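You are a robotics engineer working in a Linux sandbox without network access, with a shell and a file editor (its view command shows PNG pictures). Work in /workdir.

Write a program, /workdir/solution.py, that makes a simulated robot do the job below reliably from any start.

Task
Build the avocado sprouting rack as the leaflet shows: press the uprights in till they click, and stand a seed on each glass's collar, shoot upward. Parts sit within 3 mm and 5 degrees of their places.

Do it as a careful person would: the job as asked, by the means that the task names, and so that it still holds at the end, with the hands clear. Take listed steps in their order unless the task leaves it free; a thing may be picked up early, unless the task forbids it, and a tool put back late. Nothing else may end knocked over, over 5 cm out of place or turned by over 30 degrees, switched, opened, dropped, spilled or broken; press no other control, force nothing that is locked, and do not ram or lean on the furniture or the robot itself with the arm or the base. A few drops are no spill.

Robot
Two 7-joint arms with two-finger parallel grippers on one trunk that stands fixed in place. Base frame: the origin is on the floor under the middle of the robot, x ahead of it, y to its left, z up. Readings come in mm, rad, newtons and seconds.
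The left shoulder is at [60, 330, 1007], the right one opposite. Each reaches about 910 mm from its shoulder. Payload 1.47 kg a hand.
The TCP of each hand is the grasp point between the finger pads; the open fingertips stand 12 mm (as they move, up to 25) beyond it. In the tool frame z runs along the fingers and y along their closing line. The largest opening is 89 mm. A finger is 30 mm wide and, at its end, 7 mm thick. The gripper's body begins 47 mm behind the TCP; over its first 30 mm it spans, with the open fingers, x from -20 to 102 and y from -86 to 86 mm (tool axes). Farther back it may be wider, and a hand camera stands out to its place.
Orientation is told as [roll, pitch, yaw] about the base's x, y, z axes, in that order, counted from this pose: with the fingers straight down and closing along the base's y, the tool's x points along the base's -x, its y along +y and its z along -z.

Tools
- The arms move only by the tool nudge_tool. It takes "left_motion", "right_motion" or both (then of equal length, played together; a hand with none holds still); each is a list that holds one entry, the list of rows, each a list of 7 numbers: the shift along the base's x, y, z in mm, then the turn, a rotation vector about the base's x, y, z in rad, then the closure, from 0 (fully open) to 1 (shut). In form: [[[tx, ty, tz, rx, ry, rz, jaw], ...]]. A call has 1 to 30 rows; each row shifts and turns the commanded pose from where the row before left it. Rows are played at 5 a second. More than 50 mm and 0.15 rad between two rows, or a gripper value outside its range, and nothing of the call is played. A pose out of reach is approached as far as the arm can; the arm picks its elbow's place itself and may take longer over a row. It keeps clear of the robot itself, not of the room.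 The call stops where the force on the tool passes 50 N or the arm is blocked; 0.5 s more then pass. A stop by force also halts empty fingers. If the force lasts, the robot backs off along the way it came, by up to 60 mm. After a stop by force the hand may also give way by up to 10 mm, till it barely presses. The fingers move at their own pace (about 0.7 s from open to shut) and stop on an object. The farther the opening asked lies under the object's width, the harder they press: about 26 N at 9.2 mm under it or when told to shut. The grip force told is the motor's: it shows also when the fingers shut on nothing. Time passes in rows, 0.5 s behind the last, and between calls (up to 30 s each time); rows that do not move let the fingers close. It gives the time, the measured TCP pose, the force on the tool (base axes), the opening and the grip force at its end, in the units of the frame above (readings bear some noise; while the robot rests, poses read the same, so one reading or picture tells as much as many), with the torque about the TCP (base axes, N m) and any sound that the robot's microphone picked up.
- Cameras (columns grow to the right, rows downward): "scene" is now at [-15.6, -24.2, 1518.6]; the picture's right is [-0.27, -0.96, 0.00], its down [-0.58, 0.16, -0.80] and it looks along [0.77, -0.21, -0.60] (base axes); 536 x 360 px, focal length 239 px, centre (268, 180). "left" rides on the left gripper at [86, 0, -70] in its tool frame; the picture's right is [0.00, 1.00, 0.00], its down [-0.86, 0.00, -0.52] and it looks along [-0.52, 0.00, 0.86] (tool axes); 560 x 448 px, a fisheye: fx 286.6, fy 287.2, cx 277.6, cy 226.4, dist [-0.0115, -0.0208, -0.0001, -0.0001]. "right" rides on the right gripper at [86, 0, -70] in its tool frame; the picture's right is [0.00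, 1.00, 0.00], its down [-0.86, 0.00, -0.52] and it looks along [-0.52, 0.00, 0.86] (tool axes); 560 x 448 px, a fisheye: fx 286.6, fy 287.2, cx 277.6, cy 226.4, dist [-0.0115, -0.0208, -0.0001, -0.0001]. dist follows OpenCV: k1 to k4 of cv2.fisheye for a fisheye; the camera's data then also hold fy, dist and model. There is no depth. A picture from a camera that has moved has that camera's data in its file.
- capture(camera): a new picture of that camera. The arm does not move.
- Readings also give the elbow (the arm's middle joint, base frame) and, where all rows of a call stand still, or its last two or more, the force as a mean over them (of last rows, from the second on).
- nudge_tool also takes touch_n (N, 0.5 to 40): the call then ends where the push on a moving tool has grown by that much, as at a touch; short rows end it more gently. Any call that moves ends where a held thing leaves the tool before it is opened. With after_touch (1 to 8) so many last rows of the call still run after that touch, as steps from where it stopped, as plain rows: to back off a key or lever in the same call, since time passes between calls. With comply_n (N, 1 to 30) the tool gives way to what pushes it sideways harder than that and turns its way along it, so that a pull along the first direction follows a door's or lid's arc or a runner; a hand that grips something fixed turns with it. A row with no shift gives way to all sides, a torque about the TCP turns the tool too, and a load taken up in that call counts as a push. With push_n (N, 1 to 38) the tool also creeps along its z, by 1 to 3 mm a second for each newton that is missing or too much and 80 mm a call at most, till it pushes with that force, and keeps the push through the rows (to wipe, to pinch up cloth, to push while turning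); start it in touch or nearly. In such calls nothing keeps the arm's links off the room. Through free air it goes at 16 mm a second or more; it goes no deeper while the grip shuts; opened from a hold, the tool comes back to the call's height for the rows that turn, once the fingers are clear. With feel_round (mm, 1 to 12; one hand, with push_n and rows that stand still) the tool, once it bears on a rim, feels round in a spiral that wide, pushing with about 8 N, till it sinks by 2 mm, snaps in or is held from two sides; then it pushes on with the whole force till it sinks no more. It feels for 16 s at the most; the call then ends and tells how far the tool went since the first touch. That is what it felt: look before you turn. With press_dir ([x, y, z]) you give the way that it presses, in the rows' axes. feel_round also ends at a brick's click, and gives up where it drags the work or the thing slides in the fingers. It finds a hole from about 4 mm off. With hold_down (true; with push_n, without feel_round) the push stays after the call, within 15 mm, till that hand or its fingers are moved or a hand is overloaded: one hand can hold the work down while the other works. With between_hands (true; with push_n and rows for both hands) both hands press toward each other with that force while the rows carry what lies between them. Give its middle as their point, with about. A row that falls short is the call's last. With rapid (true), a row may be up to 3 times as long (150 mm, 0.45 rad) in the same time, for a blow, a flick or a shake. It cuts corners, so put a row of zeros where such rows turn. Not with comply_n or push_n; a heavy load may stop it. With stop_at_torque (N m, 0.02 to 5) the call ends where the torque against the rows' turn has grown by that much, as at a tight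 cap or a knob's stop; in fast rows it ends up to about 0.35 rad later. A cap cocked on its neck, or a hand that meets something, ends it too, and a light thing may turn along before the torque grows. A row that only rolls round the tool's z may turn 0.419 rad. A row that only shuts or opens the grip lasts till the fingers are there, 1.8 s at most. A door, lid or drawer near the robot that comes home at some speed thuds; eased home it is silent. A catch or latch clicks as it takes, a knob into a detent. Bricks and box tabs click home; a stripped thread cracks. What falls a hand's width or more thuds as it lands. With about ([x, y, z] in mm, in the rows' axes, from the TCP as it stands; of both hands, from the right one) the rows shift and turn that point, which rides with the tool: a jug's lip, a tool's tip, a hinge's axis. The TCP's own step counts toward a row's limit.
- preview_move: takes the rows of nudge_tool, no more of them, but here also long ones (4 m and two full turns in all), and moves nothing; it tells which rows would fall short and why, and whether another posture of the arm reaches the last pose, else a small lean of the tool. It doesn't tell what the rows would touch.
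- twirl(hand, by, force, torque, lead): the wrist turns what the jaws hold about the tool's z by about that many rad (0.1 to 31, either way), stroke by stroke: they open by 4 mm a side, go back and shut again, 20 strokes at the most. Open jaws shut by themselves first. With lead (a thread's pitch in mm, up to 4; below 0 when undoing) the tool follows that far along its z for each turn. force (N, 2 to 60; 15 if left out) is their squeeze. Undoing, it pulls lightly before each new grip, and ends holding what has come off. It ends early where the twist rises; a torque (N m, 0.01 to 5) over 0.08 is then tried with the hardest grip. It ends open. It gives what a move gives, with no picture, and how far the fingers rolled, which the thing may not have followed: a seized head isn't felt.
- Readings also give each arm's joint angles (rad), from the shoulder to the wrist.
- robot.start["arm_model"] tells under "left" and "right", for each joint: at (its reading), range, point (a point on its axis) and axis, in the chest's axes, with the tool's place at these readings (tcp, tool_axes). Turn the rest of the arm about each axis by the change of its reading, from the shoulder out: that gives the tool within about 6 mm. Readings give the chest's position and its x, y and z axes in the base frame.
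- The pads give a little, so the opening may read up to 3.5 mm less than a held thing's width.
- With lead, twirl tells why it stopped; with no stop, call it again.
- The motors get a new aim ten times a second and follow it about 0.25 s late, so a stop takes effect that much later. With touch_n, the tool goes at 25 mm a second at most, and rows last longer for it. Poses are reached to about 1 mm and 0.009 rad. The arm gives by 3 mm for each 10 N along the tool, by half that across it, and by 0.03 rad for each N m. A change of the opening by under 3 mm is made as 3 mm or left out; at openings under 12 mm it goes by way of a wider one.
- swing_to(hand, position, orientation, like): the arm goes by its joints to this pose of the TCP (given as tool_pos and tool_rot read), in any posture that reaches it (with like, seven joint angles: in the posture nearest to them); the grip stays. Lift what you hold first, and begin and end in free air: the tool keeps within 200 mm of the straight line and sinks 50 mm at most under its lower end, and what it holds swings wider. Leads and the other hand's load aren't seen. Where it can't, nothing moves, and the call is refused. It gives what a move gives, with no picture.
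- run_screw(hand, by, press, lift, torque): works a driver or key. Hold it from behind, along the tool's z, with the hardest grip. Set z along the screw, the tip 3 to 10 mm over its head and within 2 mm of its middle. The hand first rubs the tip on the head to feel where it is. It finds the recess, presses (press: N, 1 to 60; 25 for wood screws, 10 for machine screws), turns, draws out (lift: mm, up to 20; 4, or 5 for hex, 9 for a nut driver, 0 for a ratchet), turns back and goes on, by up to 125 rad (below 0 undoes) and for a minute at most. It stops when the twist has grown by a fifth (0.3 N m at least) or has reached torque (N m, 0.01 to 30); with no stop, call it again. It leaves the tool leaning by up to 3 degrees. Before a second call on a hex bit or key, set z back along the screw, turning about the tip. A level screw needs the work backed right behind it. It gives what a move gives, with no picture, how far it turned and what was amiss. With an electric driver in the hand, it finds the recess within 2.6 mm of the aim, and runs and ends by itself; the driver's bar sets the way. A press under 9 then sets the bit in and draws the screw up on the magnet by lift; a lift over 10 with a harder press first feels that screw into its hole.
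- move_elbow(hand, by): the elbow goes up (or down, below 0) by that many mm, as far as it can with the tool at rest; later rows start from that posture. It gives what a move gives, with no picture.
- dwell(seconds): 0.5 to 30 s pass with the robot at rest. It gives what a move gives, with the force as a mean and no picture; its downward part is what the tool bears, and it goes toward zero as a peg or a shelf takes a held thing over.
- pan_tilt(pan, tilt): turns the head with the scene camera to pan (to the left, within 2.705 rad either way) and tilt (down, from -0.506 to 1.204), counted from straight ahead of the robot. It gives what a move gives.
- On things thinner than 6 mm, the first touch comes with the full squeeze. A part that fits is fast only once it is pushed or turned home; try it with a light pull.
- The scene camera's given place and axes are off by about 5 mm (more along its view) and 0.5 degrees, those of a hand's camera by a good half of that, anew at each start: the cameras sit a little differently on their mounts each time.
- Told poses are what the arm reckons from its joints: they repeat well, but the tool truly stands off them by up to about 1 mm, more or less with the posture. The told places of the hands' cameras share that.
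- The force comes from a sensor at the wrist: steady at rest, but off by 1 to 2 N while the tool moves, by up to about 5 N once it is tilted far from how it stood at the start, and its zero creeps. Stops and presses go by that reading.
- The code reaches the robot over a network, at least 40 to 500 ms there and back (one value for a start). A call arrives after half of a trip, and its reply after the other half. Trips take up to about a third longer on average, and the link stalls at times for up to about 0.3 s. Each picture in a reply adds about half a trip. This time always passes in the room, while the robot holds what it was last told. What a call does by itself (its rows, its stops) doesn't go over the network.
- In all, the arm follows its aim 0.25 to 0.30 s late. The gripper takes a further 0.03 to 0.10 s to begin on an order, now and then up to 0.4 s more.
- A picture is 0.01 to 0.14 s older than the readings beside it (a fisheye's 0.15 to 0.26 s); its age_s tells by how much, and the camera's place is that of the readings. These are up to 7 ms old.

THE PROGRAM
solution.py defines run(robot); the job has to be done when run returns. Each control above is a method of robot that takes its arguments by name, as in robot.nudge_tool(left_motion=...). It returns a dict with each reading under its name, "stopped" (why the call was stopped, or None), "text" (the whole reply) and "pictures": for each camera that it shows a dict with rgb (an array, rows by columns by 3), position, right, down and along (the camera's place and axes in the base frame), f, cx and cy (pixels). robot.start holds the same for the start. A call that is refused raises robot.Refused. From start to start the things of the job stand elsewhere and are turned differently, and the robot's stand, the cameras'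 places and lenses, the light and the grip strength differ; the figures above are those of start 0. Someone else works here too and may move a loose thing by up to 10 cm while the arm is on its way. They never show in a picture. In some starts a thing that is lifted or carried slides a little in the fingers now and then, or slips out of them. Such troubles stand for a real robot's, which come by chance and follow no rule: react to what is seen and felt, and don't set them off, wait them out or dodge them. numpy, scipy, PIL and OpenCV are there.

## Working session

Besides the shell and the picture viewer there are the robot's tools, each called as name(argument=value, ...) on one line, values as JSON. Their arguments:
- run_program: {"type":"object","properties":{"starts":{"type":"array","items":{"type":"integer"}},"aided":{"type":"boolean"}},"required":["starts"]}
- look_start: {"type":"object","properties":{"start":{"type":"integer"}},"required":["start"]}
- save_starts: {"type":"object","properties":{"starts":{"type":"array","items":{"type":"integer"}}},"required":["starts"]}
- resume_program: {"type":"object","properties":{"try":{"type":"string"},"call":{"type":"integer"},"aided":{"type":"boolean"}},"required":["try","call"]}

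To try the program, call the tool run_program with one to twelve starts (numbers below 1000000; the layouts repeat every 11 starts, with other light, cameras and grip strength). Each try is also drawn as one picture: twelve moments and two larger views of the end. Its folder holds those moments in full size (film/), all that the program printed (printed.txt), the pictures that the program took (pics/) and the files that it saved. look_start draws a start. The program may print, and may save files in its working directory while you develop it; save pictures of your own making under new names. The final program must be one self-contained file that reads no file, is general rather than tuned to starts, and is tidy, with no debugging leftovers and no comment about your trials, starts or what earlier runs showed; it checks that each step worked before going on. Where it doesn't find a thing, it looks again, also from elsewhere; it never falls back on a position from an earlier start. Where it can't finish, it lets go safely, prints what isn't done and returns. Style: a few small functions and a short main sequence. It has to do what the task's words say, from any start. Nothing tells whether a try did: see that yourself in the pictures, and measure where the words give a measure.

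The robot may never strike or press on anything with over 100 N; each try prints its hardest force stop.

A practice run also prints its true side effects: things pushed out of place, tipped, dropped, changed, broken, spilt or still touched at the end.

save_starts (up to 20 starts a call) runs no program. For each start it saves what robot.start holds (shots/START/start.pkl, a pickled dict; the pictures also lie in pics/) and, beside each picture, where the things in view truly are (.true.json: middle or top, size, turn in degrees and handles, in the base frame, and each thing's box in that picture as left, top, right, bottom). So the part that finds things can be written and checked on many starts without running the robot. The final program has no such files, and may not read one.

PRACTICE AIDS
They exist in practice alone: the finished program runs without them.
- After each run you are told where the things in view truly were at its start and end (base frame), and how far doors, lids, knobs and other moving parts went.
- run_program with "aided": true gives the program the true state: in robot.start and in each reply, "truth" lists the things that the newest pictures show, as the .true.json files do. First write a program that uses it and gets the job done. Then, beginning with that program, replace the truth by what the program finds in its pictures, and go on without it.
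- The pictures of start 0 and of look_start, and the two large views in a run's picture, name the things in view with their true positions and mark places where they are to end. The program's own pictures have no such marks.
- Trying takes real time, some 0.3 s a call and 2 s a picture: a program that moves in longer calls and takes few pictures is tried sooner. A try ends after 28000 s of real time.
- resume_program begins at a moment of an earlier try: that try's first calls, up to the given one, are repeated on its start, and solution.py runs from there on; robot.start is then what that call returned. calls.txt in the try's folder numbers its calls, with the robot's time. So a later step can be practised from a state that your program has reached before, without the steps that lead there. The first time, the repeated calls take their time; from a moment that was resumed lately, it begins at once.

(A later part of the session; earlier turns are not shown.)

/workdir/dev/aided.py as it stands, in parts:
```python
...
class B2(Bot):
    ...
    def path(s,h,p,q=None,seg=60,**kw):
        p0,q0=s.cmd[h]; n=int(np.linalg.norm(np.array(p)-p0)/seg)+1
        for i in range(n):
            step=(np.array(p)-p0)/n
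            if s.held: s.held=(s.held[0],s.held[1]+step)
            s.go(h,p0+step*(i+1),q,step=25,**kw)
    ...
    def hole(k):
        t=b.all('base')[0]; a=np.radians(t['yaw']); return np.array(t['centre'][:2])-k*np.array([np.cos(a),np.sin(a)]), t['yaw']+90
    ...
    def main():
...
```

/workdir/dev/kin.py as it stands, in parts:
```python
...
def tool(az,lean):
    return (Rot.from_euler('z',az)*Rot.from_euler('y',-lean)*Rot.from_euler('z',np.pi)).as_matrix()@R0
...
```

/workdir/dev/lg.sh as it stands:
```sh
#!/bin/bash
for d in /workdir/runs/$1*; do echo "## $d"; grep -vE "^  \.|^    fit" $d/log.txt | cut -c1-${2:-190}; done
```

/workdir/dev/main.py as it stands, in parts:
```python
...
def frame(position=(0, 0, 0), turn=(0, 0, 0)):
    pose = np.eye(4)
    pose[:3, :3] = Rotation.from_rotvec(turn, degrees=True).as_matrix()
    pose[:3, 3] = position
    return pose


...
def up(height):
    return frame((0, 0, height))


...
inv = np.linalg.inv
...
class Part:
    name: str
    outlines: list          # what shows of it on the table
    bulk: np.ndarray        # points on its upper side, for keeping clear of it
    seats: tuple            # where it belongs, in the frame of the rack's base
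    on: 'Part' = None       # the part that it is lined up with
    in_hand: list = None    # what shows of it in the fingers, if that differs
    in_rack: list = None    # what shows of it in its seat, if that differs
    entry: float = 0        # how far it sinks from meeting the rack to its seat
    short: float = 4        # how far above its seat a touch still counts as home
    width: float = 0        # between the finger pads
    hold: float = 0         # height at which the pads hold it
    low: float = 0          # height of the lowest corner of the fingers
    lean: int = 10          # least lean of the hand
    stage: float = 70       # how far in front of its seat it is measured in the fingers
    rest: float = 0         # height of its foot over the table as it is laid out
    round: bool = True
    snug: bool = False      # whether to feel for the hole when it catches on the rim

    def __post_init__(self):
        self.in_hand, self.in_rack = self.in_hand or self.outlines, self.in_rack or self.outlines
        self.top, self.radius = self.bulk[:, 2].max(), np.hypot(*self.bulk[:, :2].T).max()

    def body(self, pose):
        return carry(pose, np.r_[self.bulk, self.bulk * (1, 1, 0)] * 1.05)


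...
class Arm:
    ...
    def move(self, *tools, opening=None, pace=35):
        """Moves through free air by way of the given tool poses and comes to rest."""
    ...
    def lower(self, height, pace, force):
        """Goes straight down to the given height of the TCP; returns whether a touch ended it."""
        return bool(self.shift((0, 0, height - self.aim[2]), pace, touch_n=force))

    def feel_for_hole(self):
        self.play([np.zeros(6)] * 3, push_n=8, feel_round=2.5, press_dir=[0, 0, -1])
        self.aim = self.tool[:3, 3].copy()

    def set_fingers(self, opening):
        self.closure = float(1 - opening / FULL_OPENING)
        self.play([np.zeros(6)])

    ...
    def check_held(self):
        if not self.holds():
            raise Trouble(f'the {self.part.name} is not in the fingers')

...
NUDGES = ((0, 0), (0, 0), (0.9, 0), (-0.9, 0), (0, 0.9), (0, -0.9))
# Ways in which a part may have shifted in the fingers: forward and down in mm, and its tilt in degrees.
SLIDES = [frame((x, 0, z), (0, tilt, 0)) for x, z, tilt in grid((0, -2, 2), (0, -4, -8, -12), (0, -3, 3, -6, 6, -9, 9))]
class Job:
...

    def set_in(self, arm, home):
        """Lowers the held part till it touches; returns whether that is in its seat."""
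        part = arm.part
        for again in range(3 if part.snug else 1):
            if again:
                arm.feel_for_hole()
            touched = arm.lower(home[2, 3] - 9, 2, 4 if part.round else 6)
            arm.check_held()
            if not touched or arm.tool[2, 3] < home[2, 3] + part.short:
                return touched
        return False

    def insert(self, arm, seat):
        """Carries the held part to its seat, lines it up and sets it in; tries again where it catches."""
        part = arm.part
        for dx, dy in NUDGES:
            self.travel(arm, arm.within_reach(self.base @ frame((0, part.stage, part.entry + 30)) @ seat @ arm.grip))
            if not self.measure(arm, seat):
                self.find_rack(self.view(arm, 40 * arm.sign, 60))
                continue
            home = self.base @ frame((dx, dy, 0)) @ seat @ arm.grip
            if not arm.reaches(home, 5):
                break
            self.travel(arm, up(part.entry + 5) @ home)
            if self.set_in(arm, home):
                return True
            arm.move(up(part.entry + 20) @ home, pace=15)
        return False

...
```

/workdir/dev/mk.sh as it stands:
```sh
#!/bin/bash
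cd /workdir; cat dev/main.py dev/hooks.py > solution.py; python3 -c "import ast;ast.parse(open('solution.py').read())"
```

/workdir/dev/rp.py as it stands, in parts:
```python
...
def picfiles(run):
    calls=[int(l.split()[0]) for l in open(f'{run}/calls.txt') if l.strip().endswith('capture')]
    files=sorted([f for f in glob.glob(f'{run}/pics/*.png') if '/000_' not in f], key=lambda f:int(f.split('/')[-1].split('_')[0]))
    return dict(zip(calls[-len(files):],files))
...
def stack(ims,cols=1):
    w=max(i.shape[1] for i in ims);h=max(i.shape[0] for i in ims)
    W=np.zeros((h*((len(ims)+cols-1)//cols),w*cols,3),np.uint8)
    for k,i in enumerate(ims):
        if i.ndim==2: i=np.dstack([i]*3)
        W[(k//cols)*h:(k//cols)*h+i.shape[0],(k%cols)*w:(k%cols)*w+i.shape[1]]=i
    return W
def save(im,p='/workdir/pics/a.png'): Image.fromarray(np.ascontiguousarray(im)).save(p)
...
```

```bash
cd /workdir; for s in 6 7 9; do dev/lg.sh 021_start$s 170 | grep -E "##|===|FEEL|LOWER|CLICKED|PRINT|MEASURE" | sed -n '1,/=== collar/p' | cut -c1-165 | grep -vE "MEASURE glass"; done
```

```text
## /workdir/runs/021_start6
=== upright seat [-150.    0.    8.] call 16
MEASURE upright 0.94 err [-0.2  0.1  0.7] tilt 0.3/0  | slid [1.5 0.3 2.1] [ 0.1  0.4 -0. ] | rack 0.97 err [-1.   1.2 -0.3] 
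LOWER True 17.2 [-0.2  0.3  0.3] err [-0.1 -0.1  4.4] tilt 0.3/2 true [693.0, -228.0, 815.0] yaw -91.0
FEEL [-0.4  0.8  0.6] err [ 0.6 -0.2  3.8] tilt 0.1/1 true [691.0, -230.0, 804.0] yaw -91.0
LOWER True 5.6 [-0.3  0.2  1. ] err [-0.3 -0.2  3.8] tilt 0.1/1 true [692.0, -230.0, 804.0] yaw -91.0
FEEL [-5.9 -4.6  9.5] err [-0.2 -0.5  3.2] tilt 0.6/1 true [693.0, -227.0, 804.0] yaw -91.0
LOWER True 5.1 [-0.4 -1.   1.2] err [ 0.3 -0.2  3.3] tilt 0.6/1 true [693.0, -227.0, 804.0] yaw -91.0
MEASURE upright 0.99 err [0.2 0.1 0.8] tilt 1.0/1  | slid [ 1.8  0.4 -0.1] [ 0.1  1.4 -0. ] | rack 0.97 err [-0.6  0.4 -0.3] 
LOWER True 11.3 [-0.2 -0.1 -0.2] err [ 0.4 -0.4  1.5] tilt 0.1/0 true [693.0, -226.0, 812.0] yaw -91.0
FEEL [ 0.7 -2.8  9. ] err [0.1 0.2 0.5] tilt 0.5/1 true [690.0, -225.0, 804.0] yaw -91.0
LOWER True 2.5 [ 1.3 -1.8  0.3] err [ 0.1 -0.6  0.7] tilt 0.6/1 true [690.0, -224.0, 804.0] yaw -91.0
CLICKED err [ 3.2 -0.6 -0.8] tilt 0.0/0 true [690.0, -225.0, 803.0] yaw -91.0
=== upright seat [150.   0.   8.] call 52
MEASURE upright 0.71 err [-0.   0.8  0.5] tilt 0.4/0  | slid [ 1.9 -0.5  0.9] [ 0.1  0.4 -0. ] | rack 0.98 err [-1.9 -0.1 -0.3] 
LOWER True 2.2 [0.  1.5 0.8] err [0.4 0.2 0.4] tilt 0.5/0 true [694.0, 75.0, 804.0] yaw -91.0
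CLICKED err [ 0.3 -0.2 -0.8] tilt 0.0/0 true [694.0, 75.0, 803.0] yaw -91.0
=== rail seat [ 0.  0. 70.] call 76
MEASURE rail 0.76 err [-0.5 -0.2  0.8] tilt 0.3/0  | slid [0.9 0.3 1. ] [ 0.   0.1 -0. ] | rack 0.98 err [-1.4 -0.1 -0.3] 
LOWER True 1.0 [0.1 0.1 0.4] err [0.1 0.1 0.7] tilt 0.1/0 true [691.0, -75.0, 830.0] yaw -91.0
=== glass seat [-105.    0.    7.] call 91
LOWER True -0.1 [0.9 0.5 0.2] err [ 0.5 -0.6 -1.4] tilt 0.2/0 true [690.0, -181.0, 814.0] yaw -122.0
=== glass seat [-35.   0.   7.] call 107
LOWER True 0.2 [0.2 0.9 0.1] err [ 0.7 -0.7 -1.1] tilt 0.0/0 true [691.0, -111.0, 814.0] yaw -122.0
=== glass seat [35.  0.  7.] call 121
LOWER True 11.3 [-0.1  0.7 -0.9] err [-0.3 -0.4 -1. ] tilt 0.1/0 true [693.0, -42.0, 825.0] yaw -112.0
FEEL [ 1.   0.7 -0.3] err [ 0.7  0.  -1.1] tilt 0.1/1 true [693.0, -42.0, 814.0] yaw -112.0
LOWER True 0.1 [0.7 0.6 0.3] err [ 0.6  0.  -1.2] tilt 0.1/1 true [693.0, -42.0, 814.0] yaw -112.0
=== glass seat [105.   0.   7.] call 137
LOWER True 7.5 [ 0.5  1.3 -0.2] err [-0.5  0.  -0.8] tilt 0.2/0 true [694.0, 28.0, 821.0] yaw -121.0
FEEL [1.3 1.3 0.7] err [ 0.2 -0.4 -1.2] tilt 0.6/0 true [692.0, 30.0, 814.0] yaw -121.0
LOWER True -0.1 [1.1 0.7 0.4] err [ 0.2 -0.3 -1.3] tilt 0.7/0 true [692.0, 30.0, 814.0] yaw -121.0
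=== collar seat [105.   0. 103.] call 153
## /workdir/runs/021_start7
=== upright seat [-150.    0.    8.] call 16
MEASURE upright 0.98 err [-1.2  0.4  1.9] tilt 3.7/4  | slid [-0.9  0.1 -3.5] [-0.  -3.6  0.1] | rack 0.98 err [-1.6  0.  -1. ] 
LOWER True 13.0 [-0.8  0.2 -0.3] err [-0.4 -0.3  1.4] tilt 0.1/0 true [702.0, -188.0, 813.0] yaw -88.0
FEEL [-2.9 -3.1  6.4] err [-0.3  0.  -0.7] tilt 0.5/2 true [704.0, -187.0, 804.0] yaw -88.0
LOWER True 2.1 [-1.4  0.1  0.7] err [-0.2 -0.  -0.5] tilt 0.2/3 true [704.0, -187.0, 804.0] yaw -88.0
CLICKED err [-2.2 -0.9 -1.5] tilt 0.0/0 true [703.0, -187.0, 803.0] yaw -88.0
=== upright seat [150.   0.   8.] call 41
MEASURE upright 0.93 err [ 0.4 -0.7  1.7] tilt 1.4/0  | slid [3.1 0.2 3.3] [0.1 1.6 0.2] | rack 0.98 err [-0.4  0.  -1. ] 
LOWER True 14.0 [-0.2  0.3  0. ] err [-0.1 -0.5  1.5] tilt 0.1/1 true [694.0, 113.0, 814.0] yaw -89.0
FEEL [-0.2  0.3  1.6] err [-0.6  0.1  1.7] tilt 0.4/2 true [693.0, 113.0, 804.0] yaw -88.0
LOWER True 4.3 [-0.1  0.3  1.1] err [-0.5  0.1  1.8] tilt 0.4/2 true [693.0, 113.0, 804.0] yaw -88.0
CLICKED err [-0.2 -0.  -1.5] tilt 0.0/0 true [694.0, 113.0, 803.0] yaw -88.0
=== rail seat [ 0.  0. 70.] call 67
MEASURE rail 0.79 err [-0.1 -0.5 -0.1] tilt 0.5/0  | slid [-0.  -0.   0.8] [0.  0.6 0.1] | rack 1.00 err [ 0.5 -1.1 -1. ] 
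LOWER True 0.8 [-0.5  0.1  0.8] err [ 0.2 -0.1 -0.3] tilt 0.2/0 true [698.0, -38.0, 830.0] yaw -88.0
=== glass seat [-105.    0.    7.] call 82
LOWER True 10.5 [-0.8  0.2 -0.6] err [-0.2  0.5 -1.6] tilt 0.1/0 true [703.0, -142.0, 824.0] yaw -127.0
FEEL [-4.6 -1.5  8.2] err [ 1.4 -0.5 -1.9] tilt 1.2/1 true [703.0, -141.0, 814.0] yaw -126.0
LOWER True -0.0 [-0.9  0.4  1. ] err [ 0.9  0.5 -1.8] tilt 1.4/1 true [704.0, -142.0, 814.0] yaw -125.0
=== glass seat [-35.   0.   7.] call 100
LOWER True 72.4 [-0.1  0.4 -0.7] err [ 0.  -0.1 -0.6] tilt 0.3/0 true [702.0, -73.0, 885.0] yaw -127.0
FEEL [0.  0.4 0.5] err [ 0.4 -0.3 -0.9] tilt 0.5/1 true [702.0, -73.0, 814.0] yaw -127.0
LOWER True 1.1 [-0.4  0.4  0.8] err [ 0.5 -0.3 -0.9] tilt 0.6/1 true [702.0, -73.0, 814.0] yaw -127.0
=== glass seat [35.  0.  7.] call 115
LOWER True 10.6 [-0.2  0.2 -0.7] err [-0.   0.9 -0.5] tilt 0.1/1 true [699.0, -3.0, 823.0] yaw -107.0
FEEL [-0.5 -0.3  0.6] err [ 0.8  0.5 -1.3] tilt 1.5/2 true [702.0, 0.0, 814.0] yaw -108.0
LOWER True 0.5 [ 0.2 -0.5  0.7] err [ 0.9  0.3 -1.3] tilt 1.6/2 true [702.0, 0.0, 814.0] yaw -108.0
=== glass seat [105.   0.   7.] call 131
LOWER True 11.0 [-1.2  0.   0.1] err [-0.2  0.8 -1. ] tilt 0.2/0 true [701.0, 69.0, 824.0] yaw -128.0
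FEEL [-0.5 -0.2  0.4] err [ 0.1  0.3 -0.6] tilt 1.2/0 true [701.0, 69.0, 813.0] yaw -128.0
LOWER True 0.1 [-0.2 -0.1  1. ] err [ 0.2  0.2 -0.7] tilt 1.3/0 true [701.0, 69.0, 813.0] yaw -128.0
=== collar seat [105.   0. 103.] call 147
## /workdir/runs/021_start9
=== upright seat [-150.    0.    8.] call 16
MEASURE upright 0.91 err [-0.3  0.1  0.8] tilt 0.1/0  | slid [0.8 0.3 1.9] [0.  0.2 0.3] | rack 0.98 err [-0.4 -0.1 -1. ] 
LOWER True 3.2 [ 0.2 -1.1  0.7] err [-0.7  0.1  0.7] tilt 0.1/0 true [717.0, -228.0, 804.0] yaw -87.0
CLICKED err [-1.3  0.  -1.5] tilt 0.0/0 true [717.0, -228.0, 803.0] yaw -87.0
=== upright seat [150.   0.   8.] call 39
MEASURE upright 0.84 err [0.2 0.7 1. ] tilt 0.4/0  | slid [ 1.1 -0.1  2.5] [ 0.   0.1 -0. ] | rack 0.99 err [ 0.4  0.2 -1. ] 
LOWER True 12.8 [ 0.1  0.  -0.2] err [0.4 0.9 1.3] tilt 0.2/0 true [704.0, 71.0, 813.0] yaw -88.0
FEEL [-7.8  1.   9.7] err [-0.1  0.5  1.2] tilt 0.6/1 true [707.0, 73.0, 804.0] yaw -87.0
LOWER True 3.7 [-2.9  0.   2. ] err [0.5 0.5 1.2] tilt 0.5/1 true [707.0, 73.0, 804.0] yaw -88.0
CLICKED err [-3.  -0.9 -1.5] tilt 0.0/0 true [707.0, 73.0, 803.0] yaw -88.0
=== rail seat [ 0.  0. 70.] call 66
MEASURE rail 0.82 err [ 0.1  0.9 -0.1] tilt 0.1/0  | slid [ 0.4 -0.4  0.7] [-0.  -0.2  0.1] | rack 0.98 err [ 0.2  0.7 -1. ] 
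LOWER True 0.8 [-0.9 -0.8  0.5] err [ 0.4  0.1 -0.2] tilt 0.3/0 true [712.0, -76.0, 830.0] yaw -88.0
=== glass seat [-105.    0.    7.] call 81
LOWER True 0.9 [-0.1 -0.7  0.6] err [-0.4  0.3 -1.1] tilt 0.1/0 true [716.0, -181.0, 814.0] yaw -117.0
=== glass seat [-35.   0.   7.] call 97
LOWER True 6.1 [ 0.2 -0.6  0.5] err [0.8 0.2 4.1] tilt 0.2/1 true [713.0, -111.0, 814.0] yaw -118.0
FEEL [-5.4 -2.5  8.3] err [0.6 0.2 4.2] tilt 0.8/1 true [715.0, -111.0, 814.0] yaw -118.0
LOWER True 6.3 [-0.4 -1.   1.1] err [ 1.  -0.3  4.3] tilt 0.8/1 true [715.0, -111.0, 814.0] yaw -118.0
FEEL [-2.2 -5.5  7.1] err [1.  0.7 4. ] tilt 1.4/1 true [714.0, -110.0, 814.0] yaw -118.0
LOWER True 5.9 [ 0.4 -1.4  0.4] err [1.2 0.5 4.1] tilt 1.5/1 true [714.0, -110.0, 814.0] yaw -118.0
=== glass seat [35.  0.  7.] call 115
LOWER True 8.3 [ 0.7 -1.   0.8] err [ 0.2  1.3 -0.7] tilt 0.0/0 true [712.0, -41.0, 821.0] yaw -106.0
FEEL [ 0.2 -0.5  0.9] err [-0.2 -0.  -1.2] tilt 0.2/0 true [711.0, -41.0, 814.0] yaw -107.0
LOWER True 0.8 [ 0.3 -0.4  0.5] err [-0.1  0.  -1.2] tilt 0.3/0 true [711.0, -41.0, 814.0] yaw -107.0
=== glass seat [105.   0.   7.] call 131
LOWER True 1.2 [-0.1 -0.5  0. ] err [-0.8  0.4 -0.8] tilt 0.3/0 true [711.0, 30.0, 814.0] yaw -128.0
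=== collar seat [105.   0. 103.] call 145
```

View /workdir/runs/021_start6/film.png

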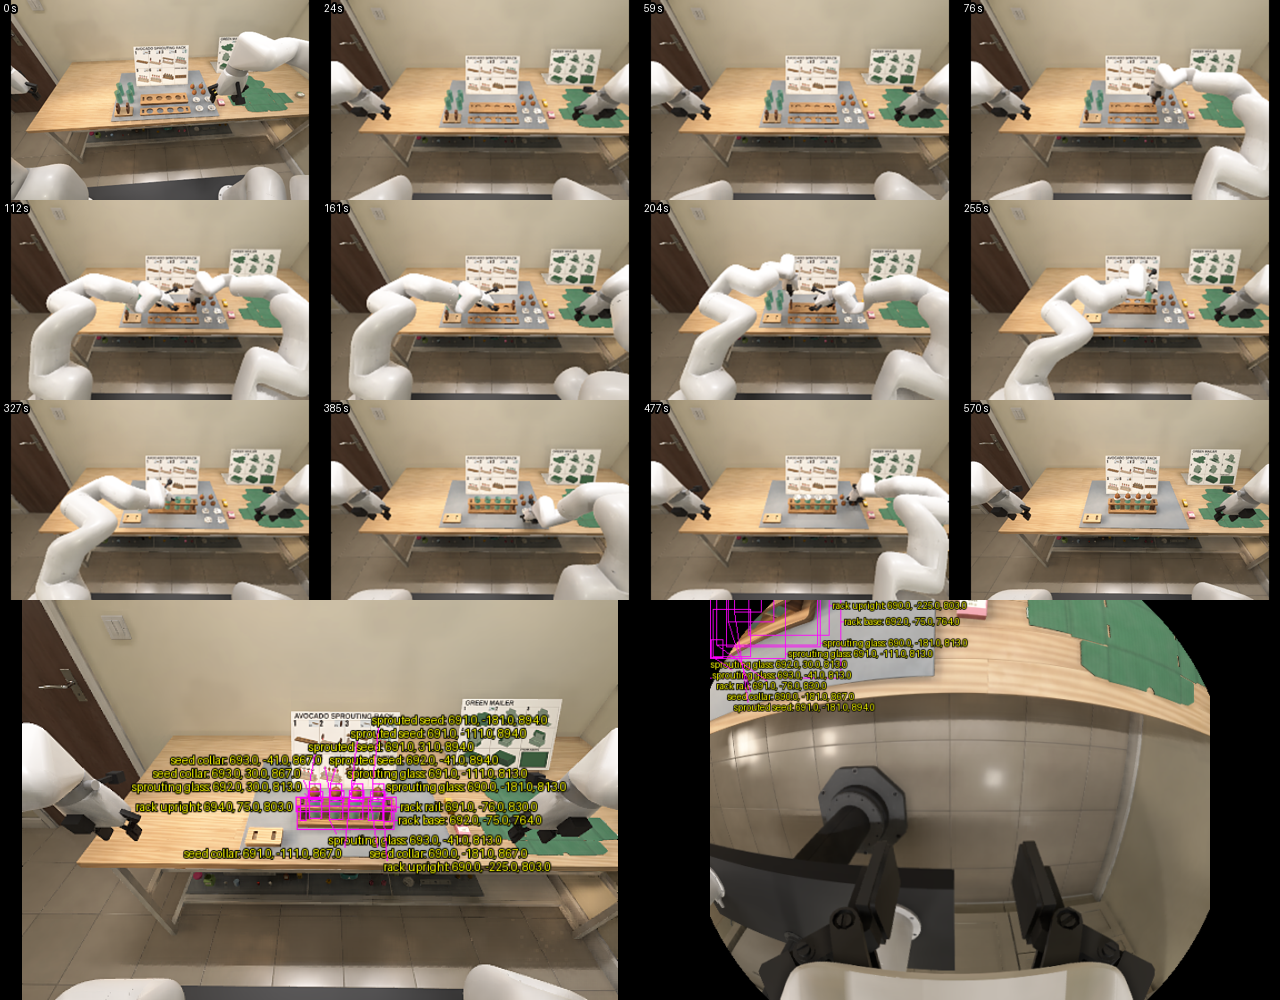

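```bash
cd /workdir; for s in 6 7 9; do grep -B2 "^FEEL" runs/021_start$s/log.txt | grep -E "^  \.|FEEL" | cut -c1-330; done
```

```text
  .30 92.7 r n3 d[0. 0. 0.]  -> [691.3, -229.8, 816.7] F[-0.4, 0.8, 0.6] w12.0 ['the right tool went since the first touch: [-1.8, -2.2, -11.5]', 'stopped in row 3 (right hand): it sank and bears again, or is held from two sides; the commanded pose is now the measured one']
FEEL [-0.4  0.8  0.6] err [ 0.6 -0.2  3.8] tilt 0.1/1 true [691.0, -230.0, 804.0] yaw -91.0
  .32 111.6 r n3 d[0. 0. 0.]  -> [692.6, -227.0, 816.1] F[-5.9, -4.6, 9.5] w12.0 ['the right tool went since the first touch: [1.0, 2.8, -0.6]']
FEEL [-5.9 -4.6  9.5] err [-0.2 -0.5  3.2] tilt 0.6/1 true [693.0, -227.0, 804.0] yaw -91.0
  .41 141.8 r n3 d[0. 0. 0.]  -> [689.4, -224.4, 815.6] F[0.7, -2.8, 9.0] w12.0 ['the right tool went since the first touch: [-3.9, 1.1, -0.4]']
FEEL [ 0.7 -2.8  9. ] err [0.1 0.2 0.5] tilt 0.5/1 true [690.0, -225.0, 804.0] yaw -91.0
  .133 327.0 l n3 d[0. 0. 0.]  -> [685.0, -36.8, 868.6] F[1.0, 0.7, -0.3] w41.6 ['the left tool went since the first touch: [0.2, -0.5, -10.4]', 'stopped in row 3 (left hand): it sank and bears again, or is held from two sides; the commanded pose is now the measured one']
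FEEL [ 1.   0.7 -0.3] err [ 0.7  0.  -1.1] tilt 0.1/1 true [693.0, -42.0, 814.0] yaw -112.0
  .149 365.1 l n3 d[0. 0. 0.]  -> [685.6, 37.7, 868.2] F[1.3, 1.3, 0.7] w41.6 ['the left tool went since the first touch: [-1.7, 1.8, -7.8]', 'stopped in row 3 (left hand): it sank and bears again, or is held from two sides; the commanded pose is now the measured one']
FEEL [1.3 1.3 0.7] err [ 0.2 -0.4 -1.2] tilt 0.6/0 true [692.0, 30.0, 814.0] yaw -121.0
  .30 100.7 r n3 d[0. 0. 0.]  -> [705.0, -186.9, 818.9] F[-2.9, -3.1, 6.4] w11.8 ['the right tool went since the first touch: [1.9, 1.2, -1.7]']
FEEL [-2.9 -3.1  6.4] err [-0.3  0.  -0.7] tilt 0.5/2 true [704.0, -187.0, 804.0] yaw -88.0
  .56 149.8 l n3 d[0. 0. 0.]  -> [691.4, 113.5, 814.0] F[-0.2, 0.3, 1.6] w11.8 ['the left tool went since the first touch: [-1.8, 0.7, -9.9]', 'stopped in row 3 (left hand): it sank and bears again, or is held from two sides; the commanded pose is now the measured one']
FEEL [-0.2  0.3  1.6] err [-0.6  0.1  1.7] tilt 0.4/2 true [693.0, 113.0, 804.0] yaw -88.0
  .96 240.9 l n3 d[0. 0. 0.]  -> [695.6, -134.1, 866.9] F[-4.6, -1.5, 8.2] w42.2 ['the left tool went since the first touch: [0.4, 1.8, -0.5]']
FEEL [-4.6 -1.5  8.2] err [ 1.4 -0.5 -1.9] tilt 1.2/1 true [703.0, -141.0, 814.0] yaw -126.0
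  .111 270.9 l n3 d[0. 0. 0.]  -> [694.8, -67.5, 868.2] F[0.0, 0.4, 0.5] w42.2 ['the left tool went since the first touch: [-0.1, -0.2, -10.9]', 'stopped in row 3 (left hand): it sank and bears again, or is held from two sides; the commanded pose is now the measured one']
FEEL [0.  0.4 0.5] err [ 0.4 -0.3 -0.9] tilt 0.5/1 true [702.0, -73.0, 814.0] yaw -127.0
  .127 311.6 l n3 d[0. 0. 0.]  -> [693.3, 6.7, 867.5] F[-0.5, -0.3, 0.6] w42.2 ['the left tool went since the first touch: [3.0, 4.7, -7.6]', 'stopped in row 3 (left hand): it sank and bears again, or is held from two sides; the commanded pose is now the measured one']
FEEL [-0.5 -0.3  0.6] err [ 0.8  0.5 -1.3] tilt 1.5/2 true [702.0, 0.0, 814.0] yaw -108.0
  .143 343.2 l n3 d[0. 0. 0.]  -> [694.2, 77.1, 867.9] F[-0.5, -0.2, 0.4] w42.2 ['the left tool went since the first touch: [-0.6, 0.5, -11.2]', 'stopped in row 3 (left hand): it sank and bears again, or is held from two sides; the commanded pose is now the measured one']
FEEL [-0.5 -0.2  0.4] err [ 0.1  0.3 -0.6] tilt 1.2/0 true [701.0, 69.0, 813.0] yaw -128.0
  .54 148.3 l n3 d[0. 0. 0.]  -> [707.1, 73.3, 813.7] F[-7.8, 1.0, 9.7] w12.0 ['the left tool went since the first touch: [2.2, 1.4, -0.2]']
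FEEL [-7.8  1.   9.7] err [-0.1  0.5  1.2] tilt 0.6/1 true [707.0, 73.0, 804.0] yaw -87.0
  .109 269.3 l n3 d[0. 0. 0.]  -> [707.7, -103.8, 872.9] F[-5.4, -2.5, 8.3] w41.6 ['the left tool went since the first touch: [1.7, 0.6, 0.0]']
FEEL [-5.4 -2.5  8.3] err [0.6 0.2 4.2] tilt 0.8/1 true [715.0, -111.0, 814.0] yaw -118.0
  .111 288.0 l n3 d[0. 0. 0.]  -> [706.7, -101.8, 872.6] F[-2.2, -5.5, 7.1] w41.6 ['the left tool went since the first touch: [-1.4, 2.3, -0.3]']
FEEL [-2.2 -5.5  7.1] err [1.  0.7 4. ] tilt 1.4/1 true [714.0, -110.0, 814.0] yaw -118.0
  .127 332.5 l n3 d[0. 0. 0.]  -> [701.8, -36.0, 867.4] F[0.2, -0.5, 0.9] w42.0 ['the left tool went since the first touch: [-2.0, -0.7, -7.7]', 'stopped in row 3 (left hand): it sank and bears again, or is held from two sides; the commanded pose is now the measured one']
FEEL [ 0.2 -0.5  0.9] err [-0.2 -0.  -1.2] tilt 0.2/0 true [711.0, -41.0, 814.0] yaw -107.0
```

```bash
cd /workdir; cat > dev/bias.py <<'E'
import re,glob,sys,numpy as np
np.set_printoptions(suppress=True,precision=2)
def vec(s): return np.array([float(x) for x in s.split()])
S={}
for f in sorted(sum((glob.glob(f'/workdir/runs/{r}*/log.txt') for r in sys.argv[1:]),[])):
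    for l in open(f):
        m=re.match(r'PLAN (\w+) lean (\d+) .* put (-?\d+)',l)
        if m: side,put,first=m[1],np.radians(int(m[3])),True
        m=re.match(r'MEASURE (\w+) ([\d.]+) err \[(.*?)\].*rack ([\d.]+) err \[(.*?)\]',l)
        if m and first:
            first=False; R=np.array([[np.cos(put),np.sin(put),0],[-np.sin(put),np.cos(put),0],[0,0,1]])
            S.setdefault((m[1],side),[]).append(np.r_[R@(vec(m[3])-vec(m[5])),float(m[2]),float(m[4])])
for k,v in S.items():
    v=np.array(v); print(k,len(v),'held-rack err (heading frame) mean',v[:,:3].mean(0),'std',v[:,:3].std(0),'min shares',v[:,3:].min(0))
E
python3 dev/bias.py 019 021; for s in 6 7 8 9; do dev/lg.sh 021_start$s 170 | grep -E "SEATED" | awk '{printf "%s %s; ",$2,$3}'; echo; done; grep -h "SEATED" runs/021*/log.txt | grep -v True | head
```

```text
('upright', 'left') 9 held-rack err (heading frame) mean [ 0.42 -0.28  2.01] std [0.98 0.71 0.95] min shares [0.71 0.89]
('rail', 'right') 8 held-rack err (heading frame) mean [-0.08 -0.28  0.65] std [0.66 0.6  0.36] min shares [0.34 0.89]
('glass', 'left') 33 held-rack err (heading frame) mean [-0.62 -0.2  -0.25] std [0.47 0.6  0.81] min shares [0.75 0.57]
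('collar', 'right') 32 held-rack err (heading frame) mean [0.52 0.16 0.91] std [0.78 0.54 1.21] min shares [0.37 0.95]
('upright', 'right') 7 held-rack err (heading frame) mean [-0.06 -0.75  1.66] std [0.6  0.88 0.63] min shares [0.82 0.85]
('seed', 'right') 28 held-rack err (heading frame) mean [-0.04 -0.29 -0.79] std [0.68 0.53 1.21] min shares [0.57 0.76]
rail 0.61; glass 1.00; glass 1.00; glass 1.00; glass 1.00; collar 0.79; collar 0.72; collar 0.75; collar 0.66; seed 0.99; seed 0.94; seed 0.90; seed 0.96; 
rail 0.74; glass 1.00; glass 1.00; glass 1.00; glass 1.00; collar 0.95; collar 0.90; collar 0.88; collar 0.85; seed 1.00; seed 0.92; seed 1.00; seed 0.78; 
rail 0.81; glass 1.00; glass 1.00; glass 1.00; glass 1.00; collar 0.72; collar 0.91; collar 0.83; collar 0.84; seed 1.00; seed 1.00; seed 0.91; seed 1.00; 
rail 0.73; glass 0.98; glass 1.00; glass 1.00; glass 1.00; collar 0.79; collar 0.73; collar 0.68; collar 0.65; seed 0.99; seed 0.94; seed 0.99; seed 1.00; 
```

```bash
cd /workdir; cat > /tmp/ed.py <<'E'
s=open('/workdir/dev/main.py').read()
def rep(a,b):
    global s
    assert s.count(a)==1,(s.count(a),a)
    s=s.replace(a,b)
a=s.index("    def feel_for_hole"); b=s.index("    def set_fingers")
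s=s[:a]+s[b:]
a=s.index("    def set_in"); b=s.index("    def insert")
s=s[:a]+'''    def set_in(self, arm, home):
        """Lowers the held part till it touches, hopping round on a rim; returns whether it ends in its seat."""
        part = arm.part
        for hop in HOPS if part.snug else HOPS[:1]:
            if hop.any():
                aside = home @ inv(arm.grip) @ frame(hop) @ arm.grip
                arm.move(up(arm.tool[2, 3] + 5 - aside[2, 3]) @ aside, pace=3)
            touched = arm.lower(home[2, 3] - 9, 2, 4 if part.round else 6)
            arm.check_held()
            if not touched or arm.tool[2, 3] < home[2, 3] + part.short:
                return touched
        return False

'''+s[b:]
rep("# Ways in which a part","""# Hops round the aim, for a part that stands on the rim of its hole.
HOPS = np.array([(0, 0, 0), (-1, 0, 0), (-0.5, 0.9, 0), (-0.5, -0.9, 0), (0.5, 0.9, 0), (0.5, -0.9, 0), (1, 0, 0)])
# Ways in which a part""")
rep("# whether to feel for the hole when it catches on the rim","# whether it fits so closely that it may catch on the rim")
open('/workdir/dev/main.py','w').write(s)
h=open('/workdir/dev/hooks.py').read()
h='\n'.join(l for l in h.split('\n') if 'feel_for_hole' not in l)
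open('/workdir/dev/hooks.py','w').write(h)
E
python3 /tmp/ed.py && dev/mk.sh
```

```text
(no output)
```

run_program(starts=[10,0,6,7], aided=true)

```text
start 10: the program ran to its end; ended at 538 s after 267 calls; force stops 0; side effects: none; picture: runs/022_start10/film.png
truly, at the start (base frame, mm): rack base middle [704.0, -57.0, 764.0], turned -87.0 degrees; sprouting glass middle [687.0, 183.0, 806.0], turned -87.0 degrees; sprouting glass middle [683.0, 262.0, 806.0], turned -87.0 degrees; sprouting glass middle [767.0, 186.0, 806.0], turned -87.0 degrees; sprouting glass middle [763.0, 266.0, 806.0], turned -87.0 degrees; rack rail middle [594.0, -62.0, 760.0], turned -87.0 degrees; seed collar middle [605.0, -297.0, 763.0], turned -87.0 degrees; sprouted seed middle [761.0, -289.0, 785.0], turned -87.0 degrees; seed collar middle [609.0, -382.0, 763.0], turned -87.0 degrees; sprouted seed middle [764.0, -359.0, 785.0], turned -37.0 degrees; seed collar middle [687.0, -293.0, 763.0], turned -87.0 degrees; sprouted seed middle [829.0, -286.0, 785.0], turned 13.0 degrees; seed collar middle [691.0, -378.0, 763.0], turned -87.0 degrees; sprouted seed middle [832.0, -356.0, 785.0], turned 63.0 degrees; rack upright middle [586.0, 250.0, 800.0], turned -87.0 degrees; rack upright middle [589.0, 186.0, 800.0], turned -87.0 degrees
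truly, at the end (base frame, mm): rack base middle [704.0, -57.0, 764.0], turned -87.0 degrees; sprouting glass middle [699.0, 49.0, 813.0], turned -124.0 degrees; sprouting glass middle [709.0, -161.0, 813.0], turned -114.0 degrees; sprouting glass middle [702.0, -22.0, 813.0], turned -104.0 degrees; sprouting glass middle [706.0, -92.0, 813.0], turned -123.0 degrees; rack rail middle [703.0, -56.0, 830.0], turned -87.0 degrees; seed collar middle [699.0, 50.0, 867.0], turned -54.0 degrees; sprouted seed middle [701.0, -22.0, 894.0], turned -49.0 degrees; seed collar middle [707.0, -92.0, 867.0], turned -23.0 degrees; sprouted seed middle [700.0, 50.0, 894.0], turned 9.0 degrees; seed collar middle [710.0, -161.0, 867.0], turned -74.0 degrees; sprouted seed middle [708.0, -92.0, 894.0], turned 57.0 degrees; seed collar middle [702.0, -22.0, 867.0], turned -34.0 degrees; sprouted seed middle [711.0, -161.0, 894.0], turned 106.0 degrees; rack upright middle [696.0, 93.0, 803.0], turned -87.0 degrees; rack upright middle [711.0, -207.0, 803.0], turned -87.0 degrees
[111] Looking again: the left arm was stopped in row 5 (left hand): the held thing left the tool; the commanded pose is now the measured one.
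[266] The rack is built.

start 0: the program ran to its end; ended at 482 s after 251 calls; force stops 0; side effects: none; picture: runs/022_start0/film.png
truly, at the start (base frame, mm): rack base middle [702.0, -64.0, 764.0], turned -90.0 degrees; sprouting glass middle [695.0, 176.0, 806.0], turned -90.0 degrees; sprouting glass middle [695.0, 256.0, 806.0], turned -90.0 degrees; sprouting glass middle [775.0, 176.0, 806.0], turned -90.0 degrees; sprouting glass middle [775.0, 256.0, 806.0], turned -90.0 degrees; rack rail middle [592.0, -65.0, 760.0], turned -90.0 degrees; seed collar middle [594.0, -300.0, 763.0], turned -90.0 degrees; sprouted seed middle [750.0, -299.0, 785.0], turned -90.0 degrees; seed collar middle [594.0, -385.0, 763.0], turned -90.0 degrees; sprouted seed middle [750.0, -369.0, 785.0], turned -40.0 degrees; seed collar middle [676.0, -300.0, 763.0], turned -90.0 degrees; sprouted seed middle [818.0, -299.0, 785.0], turned 10.0 degrees; seed collar middle [676.0, -385.0, 763.0], turned -90.0 degrees; sprouted seed middle [818.0, -369.0, 785.0], turned 60.0 degrees; rack upright middle [598.0, 247.0, 800.0], turned -90.0 degrees; rack upright middle [598.0, 183.0, 800.0], turned -90.0 degrees
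truly, at the end (base frame, mm): rack base middle [702.0, -64.0, 764.0], turned -90.0 degrees; sprouting glass middle [702.0, 41.0, 813.0], turned -129.0 degrees; sprouting glass middle [703.0, -168.0, 813.0], turned -119.0 degrees; sprouting glass middle [703.0, -29.0, 813.0], turned -109.0 degrees; sprouting glass middle [703.0, -99.0, 813.0], turned -119.0 degrees; rack rail middle [703.0, -64.0, 830.0], turned -90.0 degrees; seed collar middle [702.0, 41.0, 867.0], turned -59.0 degrees; sprouted seed middle [702.0, -101.0, 894.0], turned -57.0 degrees; seed collar middle [704.0, -29.0, 867.0], turned -29.0 degrees; sprouted seed middle [705.0, -30.0, 894.0], turned -30.0 degrees; seed collar middle [704.0, -169.0, 867.0], turned -79.0 degrees; sprouted seed middle [703.0, 41.0, 894.0], turned 48.0 degrees; seed collar middle [702.0, -100.0, 867.0], turned -39.0 degrees; sprouted seed middle [703.0, -169.0, 894.0], turned 98.0 degrees; rack upright middle [701.0, 86.0, 803.0], turned -90.0 degrees; rack upright middle [703.0, -214.0, 803.0], turned -90.0 degrees
[250] The rack is built.

start 6: the program ran to its end; ended at 394 s after 147 calls; force stops 0; side effects: none; picture: runs/022_start6/film.png
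truly, at the start (base frame, mm): rack base middle [695.0, -80.0, 764.0], turned -90.0 degrees; sprouting glass middle [692.0, 160.0, 806.0], turned -90.0 degrees; sprouting glass middle [692.0, 240.0, 806.0], turned -90.0 degrees; sprouting glass middle [772.0, 160.0, 806.0], turned -90.0 degrees; sprouting glass middle [772.0, 240.0, 806.0], turned -90.0 degrees; rack rail middle [585.0, -79.0, 760.0], turned -90.0 degrees; seed collar middle [583.0, -314.0, 763.0], turned -90.0 degrees; sprouted seed middle [739.0, -315.0, 785.0], turned -90.0 degrees; seed collar middle [582.0, -399.0, 763.0], turned -90.0 degrees; sprouted seed middle [738.0, -385.0, 785.0], turned -40.0 degrees; seed collar middle [665.0, -314.0, 763.0], turned -90.0 degrees; sprouted seed middle [807.0, -316.0, 785.0], turned 10.0 degrees; seed collar middle [664.0, -399.0, 763.0], turned -90.0 degrees; sprouted seed middle [806.0, -386.0, 785.0], turned 60.0 degrees; rack upright middle [595.0, 233.0, 800.0], turned -90.0 degrees; rack upright middle [595.0, 169.0, 800.0], turned -90.0 degrees
truly, at the end (base frame, mm): rack base middle [695.0, -79.0, 764.0], turned -90.0 degrees; sprouting glass middle [692.0, 160.0, 806.0], turned -90.0 degrees; sprouting glass middle [692.0, 240.0, 806.0], turned -90.0 degrees; sprouting glass middle [772.0, 160.0, 806.0], turned -90.0 degrees; sprouting glass middle [772.0, 240.0, 806.0], turned -90.0 degrees; rack rail middle [585.0, -79.0, 760.0], turned -90.0 degrees; seed collar middle [583.0, -314.0, 763.0], turned -90.0 degrees; sprouted seed middle [739.0, -315.0, 785.0], turned -90.0 degrees; seed collar middle [582.0, -399.0, 763.0], turned -90.0 degrees; sprouted seed middle [738.0, -385.0, 785.0], turned -40.0 degrees; seed collar middle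 [665.0, -314.0, 763.0], turned -90.0 degrees; sprouted seed middle [807.0, -316.0, 785.0], turned 10.0 degrees; seed collar middle [664.0, -399.0, 763.0], turned -90.0 degrees; sprouted seed middle [806.0, -386.0, 785.0], turned 60.0 degrees; rack upright middle [693.0, -229.0, 803.0], turned -90.0 degrees; rack upright middle [697.0, -180.0, 802.0], turned -91.0 degrees
[26] Looking again: the right arm was stopped in row 16 (right hand): the held thing left the tool; the commanded pose is now the measured one.
[38] Looking again: the upright is not where it was seen.
[50] Looking again: the upright is not where it was seen.
[62] Looking again: the upright is not where it was seen.
[74] Looking again: the upright is not where it was seen.
[86] Looking again: the upright is not where it was seen.
[146] Looking again: the upright is not where it was seen.
[146] Not done: 1 x upright, 1 x rail, 4 x glass, 4 x collar, 4 x seed (a upright could not be put in place).

start 7: the program ran to its end; ended at 344 s after 158 calls; force stops 0; side effects: none; picture: runs/022_start7/film.png
truly, at the start (base frame, mm): rack base middle [698.0, -38.0, 764.0], turned -88.0 degrees; sprouting glass middle [686.0, 202.0, 806.0], turned -88.0 degrees; sprouting glass middle [684.0, 282.0, 806.0], turned -88.0 degrees; sprouting glass middle [766.0, 204.0, 806.0], turned -88.0 degrees; sprouting glass middle [764.0, 284.0, 806.0], turned -88.0 degrees; rack rail middle [588.0, -41.0, 760.0], turned -88.0 degrees; seed collar middle [594.0, -276.0, 763.0], turned -88.0 degrees; sprouted seed middle [750.0, -272.0, 785.0], turned -88.0 degrees; seed collar middle [596.0, -361.0, 763.0], turned -88.0 degrees; sprouted seed middle [752.0, -342.0, 785.0], turned -38.0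 degrees; seed collar middle [676.0, -274.0, 763.0], turned -88.0 degrees; sprouted seed middle [818.0, -270.0, 785.0], turned 12.0 degrees; seed collar middle [678.0, -359.0, 763.0], turned -88.0 degrees; sprouted seed middle [820.0, -340.0, 785.0], turned 62.0 degrees; rack upright middle [587.0, 271.0, 800.0], turned -88.0 degrees; rack upright middle [589.0, 207.0, 800.0], turned -88.0 degrees
truly, at the end (base frame, mm): rack base middle [698.0, -38.0, 764.0], turned -88.0 degrees; sprouting glass middle [705.0, 279.0, 775.0], turned -15.0 degrees; sprouting glass middle [699.0, -73.0, 813.0], turned -127.0 degrees; sprouting glass middle [697.0, -3.0, 813.0], turned -107.0 degrees; sprouting glass middle [701.0, -143.0, 813.0], turned -127.0 degrees; rack rail middle [698.0, -38.0, 830.0], turned -88.0 degrees; seed collar middle [594.0, -276.0, 763.0], turned -88.0 degrees; sprouted seed middle [750.0, -272.0, 785.0], turned -88.0 degrees; seed collar middle [596.0, -361.0, 763.0], turned -88.0 degrees; sprouted seed middle [752.0, -342.0, 785.0], turned -38.0 degrees; seed collar middle [676.0, -274.0, 763.0], turned -88.0 degrees; sprouted seed middle [818.0, -270.0, 785.0], turned 12.0 degrees; seed collar middle [678.0, -359.0, 763.0], turned -88.0 degrees; sprouted seed middle [820.0, -340.0, 785.0], turned 62.0 degrees; rack upright middle [694.0, 112.0, 803.0], turned -89.0 degrees; rack upright middle [702.0, -188.0, 803.0], turned -88.0 degrees
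[137] Looking again: the left arm was stopped in row 6 (left hand): the held thing left the tool; the commanded pose is now the measured one.
[157] Not done: 1 x glass, 4 x collar, 4 x seed (no loose glass can be found).
```

```bash
cd /workdir; for s in 6 7 10; do grep -B6 -A8 "left the tool" runs/022_start$s/log.txt | grep -v "^    fit" | sed -n 1,14p | cut -c1-210; echo; done; grep -E "SURVEY upright" runs/022_start6/log.txt; ls runs/022_start6/pics | head -20 | tr '\n' ' '; ls runs/022_start7/pics | tail -12 | tr '\n' ' '
```

```text
  .20 72.0 r n3 d[-1.5  0.8 -6.1]  -> [594.5, 169.0, 873.1] F[0.2, 0.2, 0.2] w30.0 
  .21 75.3 r n13 d[  0.    0.  -61.2] touch -> [594.9, 168.8, 812.2] F[0.2, 0.1, 0.3] w30.0 
  .23 77.1 r n1 d[0. 0. 0.]  -> [594.8, 168.9, 812.1] F[0.2, 0.0, 0.1] w12.0 
PICK upright err [-1.1 -0.  -0.7] tilt 0.0/0 true [595.0, 169.0, 801.0] yaw -90.0
  .24 81.2 r n19 d[ 112.2 -397.7   44.8]  -> [706.7, -228.8, 893.2] F[0.1, -0.2, 0.2] w0.0 ['heard: thud', 'stopped in row 16 (right hand): the held thing left the tool; the commanded pose is now the measured o
  .25 82.4 r n1 d[0. 0. 0.]  -> [706.6, -228.8, 892.8] F[0.0, -0.2, 0.0] w22.1 
  .26 83.9 r n4 d[ 0.  0. 77.]  -> [706.7, -228.3, 970.3] F[-0.2, 0.1, 0.0] w22.1 
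PRINT Looking again: the right arm was stopped in row 16 (right hand): the held thing left the tool; the commanded pose is now the measured one.
  .27 86.9 r n8 d[ -24.  -129.1   33.6]  -> [682.5, -357.6, 1003.4] F[0.2, 0.2, 0.1] w88.8 
  .29 92.4 r n13 d[-282.7 -112.1   16.3]  -> [400.1, -469.8, 1019.3] F[-0.1, 0.4, 0.1] w60.1 
  .30 96.8 l n16 d[ 266.3 -277.7  -16.3]  -> [665.0, 191.1, 1003.7] F[-0.1, 0.2, 0.3] w88.8 
  .32 101.4 l n8 d[ -60.5 -119.4    0. ]  -> [604.5, 72.1, 1004.0] F[0.3, 0.1, 0.0] w88.8 
SURVEY upright [array([596.4, 232.5, 759.8]), array([573.3,  72.5, 759.8])]
=== upright seat [-150.    0.    8.] call 33

  .131 285.5 l n3 d[-1.  -0.3 -6. ]  -> [675.8, 203.8, 888.7] F[-0.4, 0.2, 0.3] w59.9 
  .132 287.4 l n6 d[  0.    0.  -28.9] touch -> [676.2, 203.5, 859.8] F[-0.4, 0.4, 0.4] w59.9 
  .134 289.5 l n1 d[0. 0. 0.]  -> [676.2, 203.3, 860.0] F[-0.4, 0.6, 0.5] w42.2 
PICK glass err [-0.1 -0.2 -0.9] tilt 0.0/0 true [686.0, 202.0, 806.0] yaw -88.0
  .135 291.2 l n14 d[ -56.8 -131.2  112.1]  -> [664.6, 178.0, 970.8] F[-0.2, 0.2, 0.2] w0.0 ['stopped in row 6 (left hand): the held thing left the tool; the commanded pose is now the measured one']
  .136 292.5 l n1 d[0. 0. 0.]  -> [664.8, 178.3, 970.7] F[-0.4, 0.4, 0.4] w52.2 
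  .137 293.8 l n3 d[ 0.  0. 45.]  -> [664.3, 178.2, 1015.7] F[-0.2, 0.4, 0.4] w52.2 
PRINT Looking again: the left arm was stopped in row 6 (left hand): the held thing left the tool; the commanded pose is now the measured one.
  .138 296.5 l n8 d[ -2.9  53.2 -12.7]  -> [661.6, 232.1, 1002.8] F[-0.2, 0.3, 0.2] w88.8 
  .140 301.1 l n15 d[-261.7  238.6   17. ]  -> [399.4, 469.6, 1020.6] F[0.3, 0.2, 0.1] w59.9 
  .141 305.0 r n14 d[295.3 152.  -16.8]  -> [695.9, -318.4, 1003.4] F[-0.4, 0.1, 0.3] w88.8 
  .143 308.0 r n9 d[-83.3 128.1  -0.1]  -> [612.4, -189.8, 1003.0] F[-0.2, 0.0, 0.1] w88.8 
  .145 312.5 r n15 d[-212.1 -279.9   17. ]  -> [400.9, -470.4, 1019.2] F[-0.6, -0.1, 0.2] w59.6 
  .146 316.8 l n16 d[ 204.8 -360.1  -17.1]  -> [604.6, 109.4, 1002.9] F[-0.1, 0.2, 0.3] w88.8 

  .105 238.1 l n3 d[-0.3 -0.6 -5.9]  -> [753.0, 268.8, 889.5] F[-1.1, 1.3, 0.4] w60.0 
  .106 240.1 l n6 d[  0.    0.  -29.1] touch -> [753.1, 268.8, 859.7] F[-0.7, 0.7, 0.1] w60.0 
  .108 242.2 l n1 d[0. 0. 0.]  -> [753.0, 269.0, 859.7] F[-1.2, 0.8, 0.2] w42.0 
PICK glass err [-0.4 -0.2 -0.8] tilt 0.0/0 true [763.0, 267.0, 806.0] yaw -87.0
  .109 243.7 l n18 d[-124.3 -357.5  111.6]  -> [751.8, 266.7, 982.3] F[-1.1, 0.7, 0.0] w0.0 ['stopped in row 5 (left hand): the held thing left the tool; the commanded pose is now the measured one']
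  .110 245.1 l n1 d[0. 0. 0.]  -> [752.2, 266.6, 982.6] F[-1.2, 0.9, -0.3] w51.7 
  .111 246.4 l n3 d[ 0.  0. 45.]  -> [751.5, 267.1, 1027.0] F[-0.9, 1.0, 0.1] w51.7 
PRINT Looking again: the left arm was stopped in row 5 (left hand): the held thing left the tool; the commanded pose is now the measured one.
  .112 249.1 l n8 d[-91.9 -55.  -24.1]  -> [659.3, 211.9, 1002.5] F[-1.0, 0.8, 0.2] w88.7 
SURVEY glass [array([767.4, 187.8, 753.2]), array([687.9, 183.4, 753.2]), array([762.8, 264.3, 753.2])]
=== glass seat [-35.   0.   7.] call 113
PLAN left lean 38 take [762.8 264.3 753.2] -10 put -37
  .114 252.7 l n9 d[  93.1   54.3 -107.9]  -> [753.2, 265.8, 895.0] F[-1.2, 0.7, 0.0] w59.7 
  .116 254.3 l n3 d[-0.6 -0.5 -6. ]  -> [752.2, 265.8, 889.0] F[-1.4, 0.9, 0.3] w59.7 

SURVEY upright [array([596.4, 232.8, 759.8]), array([595.7, 169.2, 759.8])]
SURVEY upright [array([596.4, 232.5, 759.8]), array([573.3,  72.5, 759.8])]
SURVEY upright [array([596.3, 232.4, 759.8]), array([573. ,  72.2, 759.8])]
SURVEY upright [array([596.5, 232.4, 759.8]), array([573.2,  72.2, 759.8])]
SURVEY upright [array([596.4, 232.3, 759.8]), array([573.1,  72.4, 759.8])]
SURVEY upright [array([596.4, 232.7, 759.8]), array([572.9,  71.9, 759.8])]
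SURVEY upright [array([596.1, 232.4, 759.8])]
SURVEY upright [array([572.7,  71.7, 759.8])]
000_left.json 000_left.png 000_right.json 000_right.png 000_scene.json 000_scene.png 005_scene.json 005_scene.png 008_left.json 008_left.png 012_right.json 012_right.png 015_right.json 015_right.png 019_left.json 019_left.png 022_left.json 022_left.png 027_right.json 027_right.png 176_right.json 176_right.png 179_left.json 179_left.png 181_left.json 181_left.png 185_right.json 185_right.png 187_right.json 187_right.png 190_left.json 190_left.png 
```

```bash
cd /workdir; cat > /tmp/a.py <<'E'
import sys; sys.path.insert(0,'/workdir/dev')
from rp import *
ims=[]
F=picfiles('/workdir/runs/022_start6'); print(list(F)[:16])
for c in [c for c in F if c>26][:2]: ims.append(np.array(Image.open(F[c]).convert('RGB'))[::-1,::-1])
F=picfiles('/workdir/runs/022_start7'); print(list(F)[-9:])
for c in [c for c in F if c>137][:4]: ims.append(np.array(Image.open(F[c]).convert('RGB'))[::-1,::-1])
save(stack(ims,3))
E
python3 /tmp/a.py
```

```text
[4, 6, 9, 11, 14, 16, 19, 22, 28, 31, 33, 36, 40, 43, 45, 48]
[133, 139, 142, 144, 147, 149, 152, 154, 157]
```

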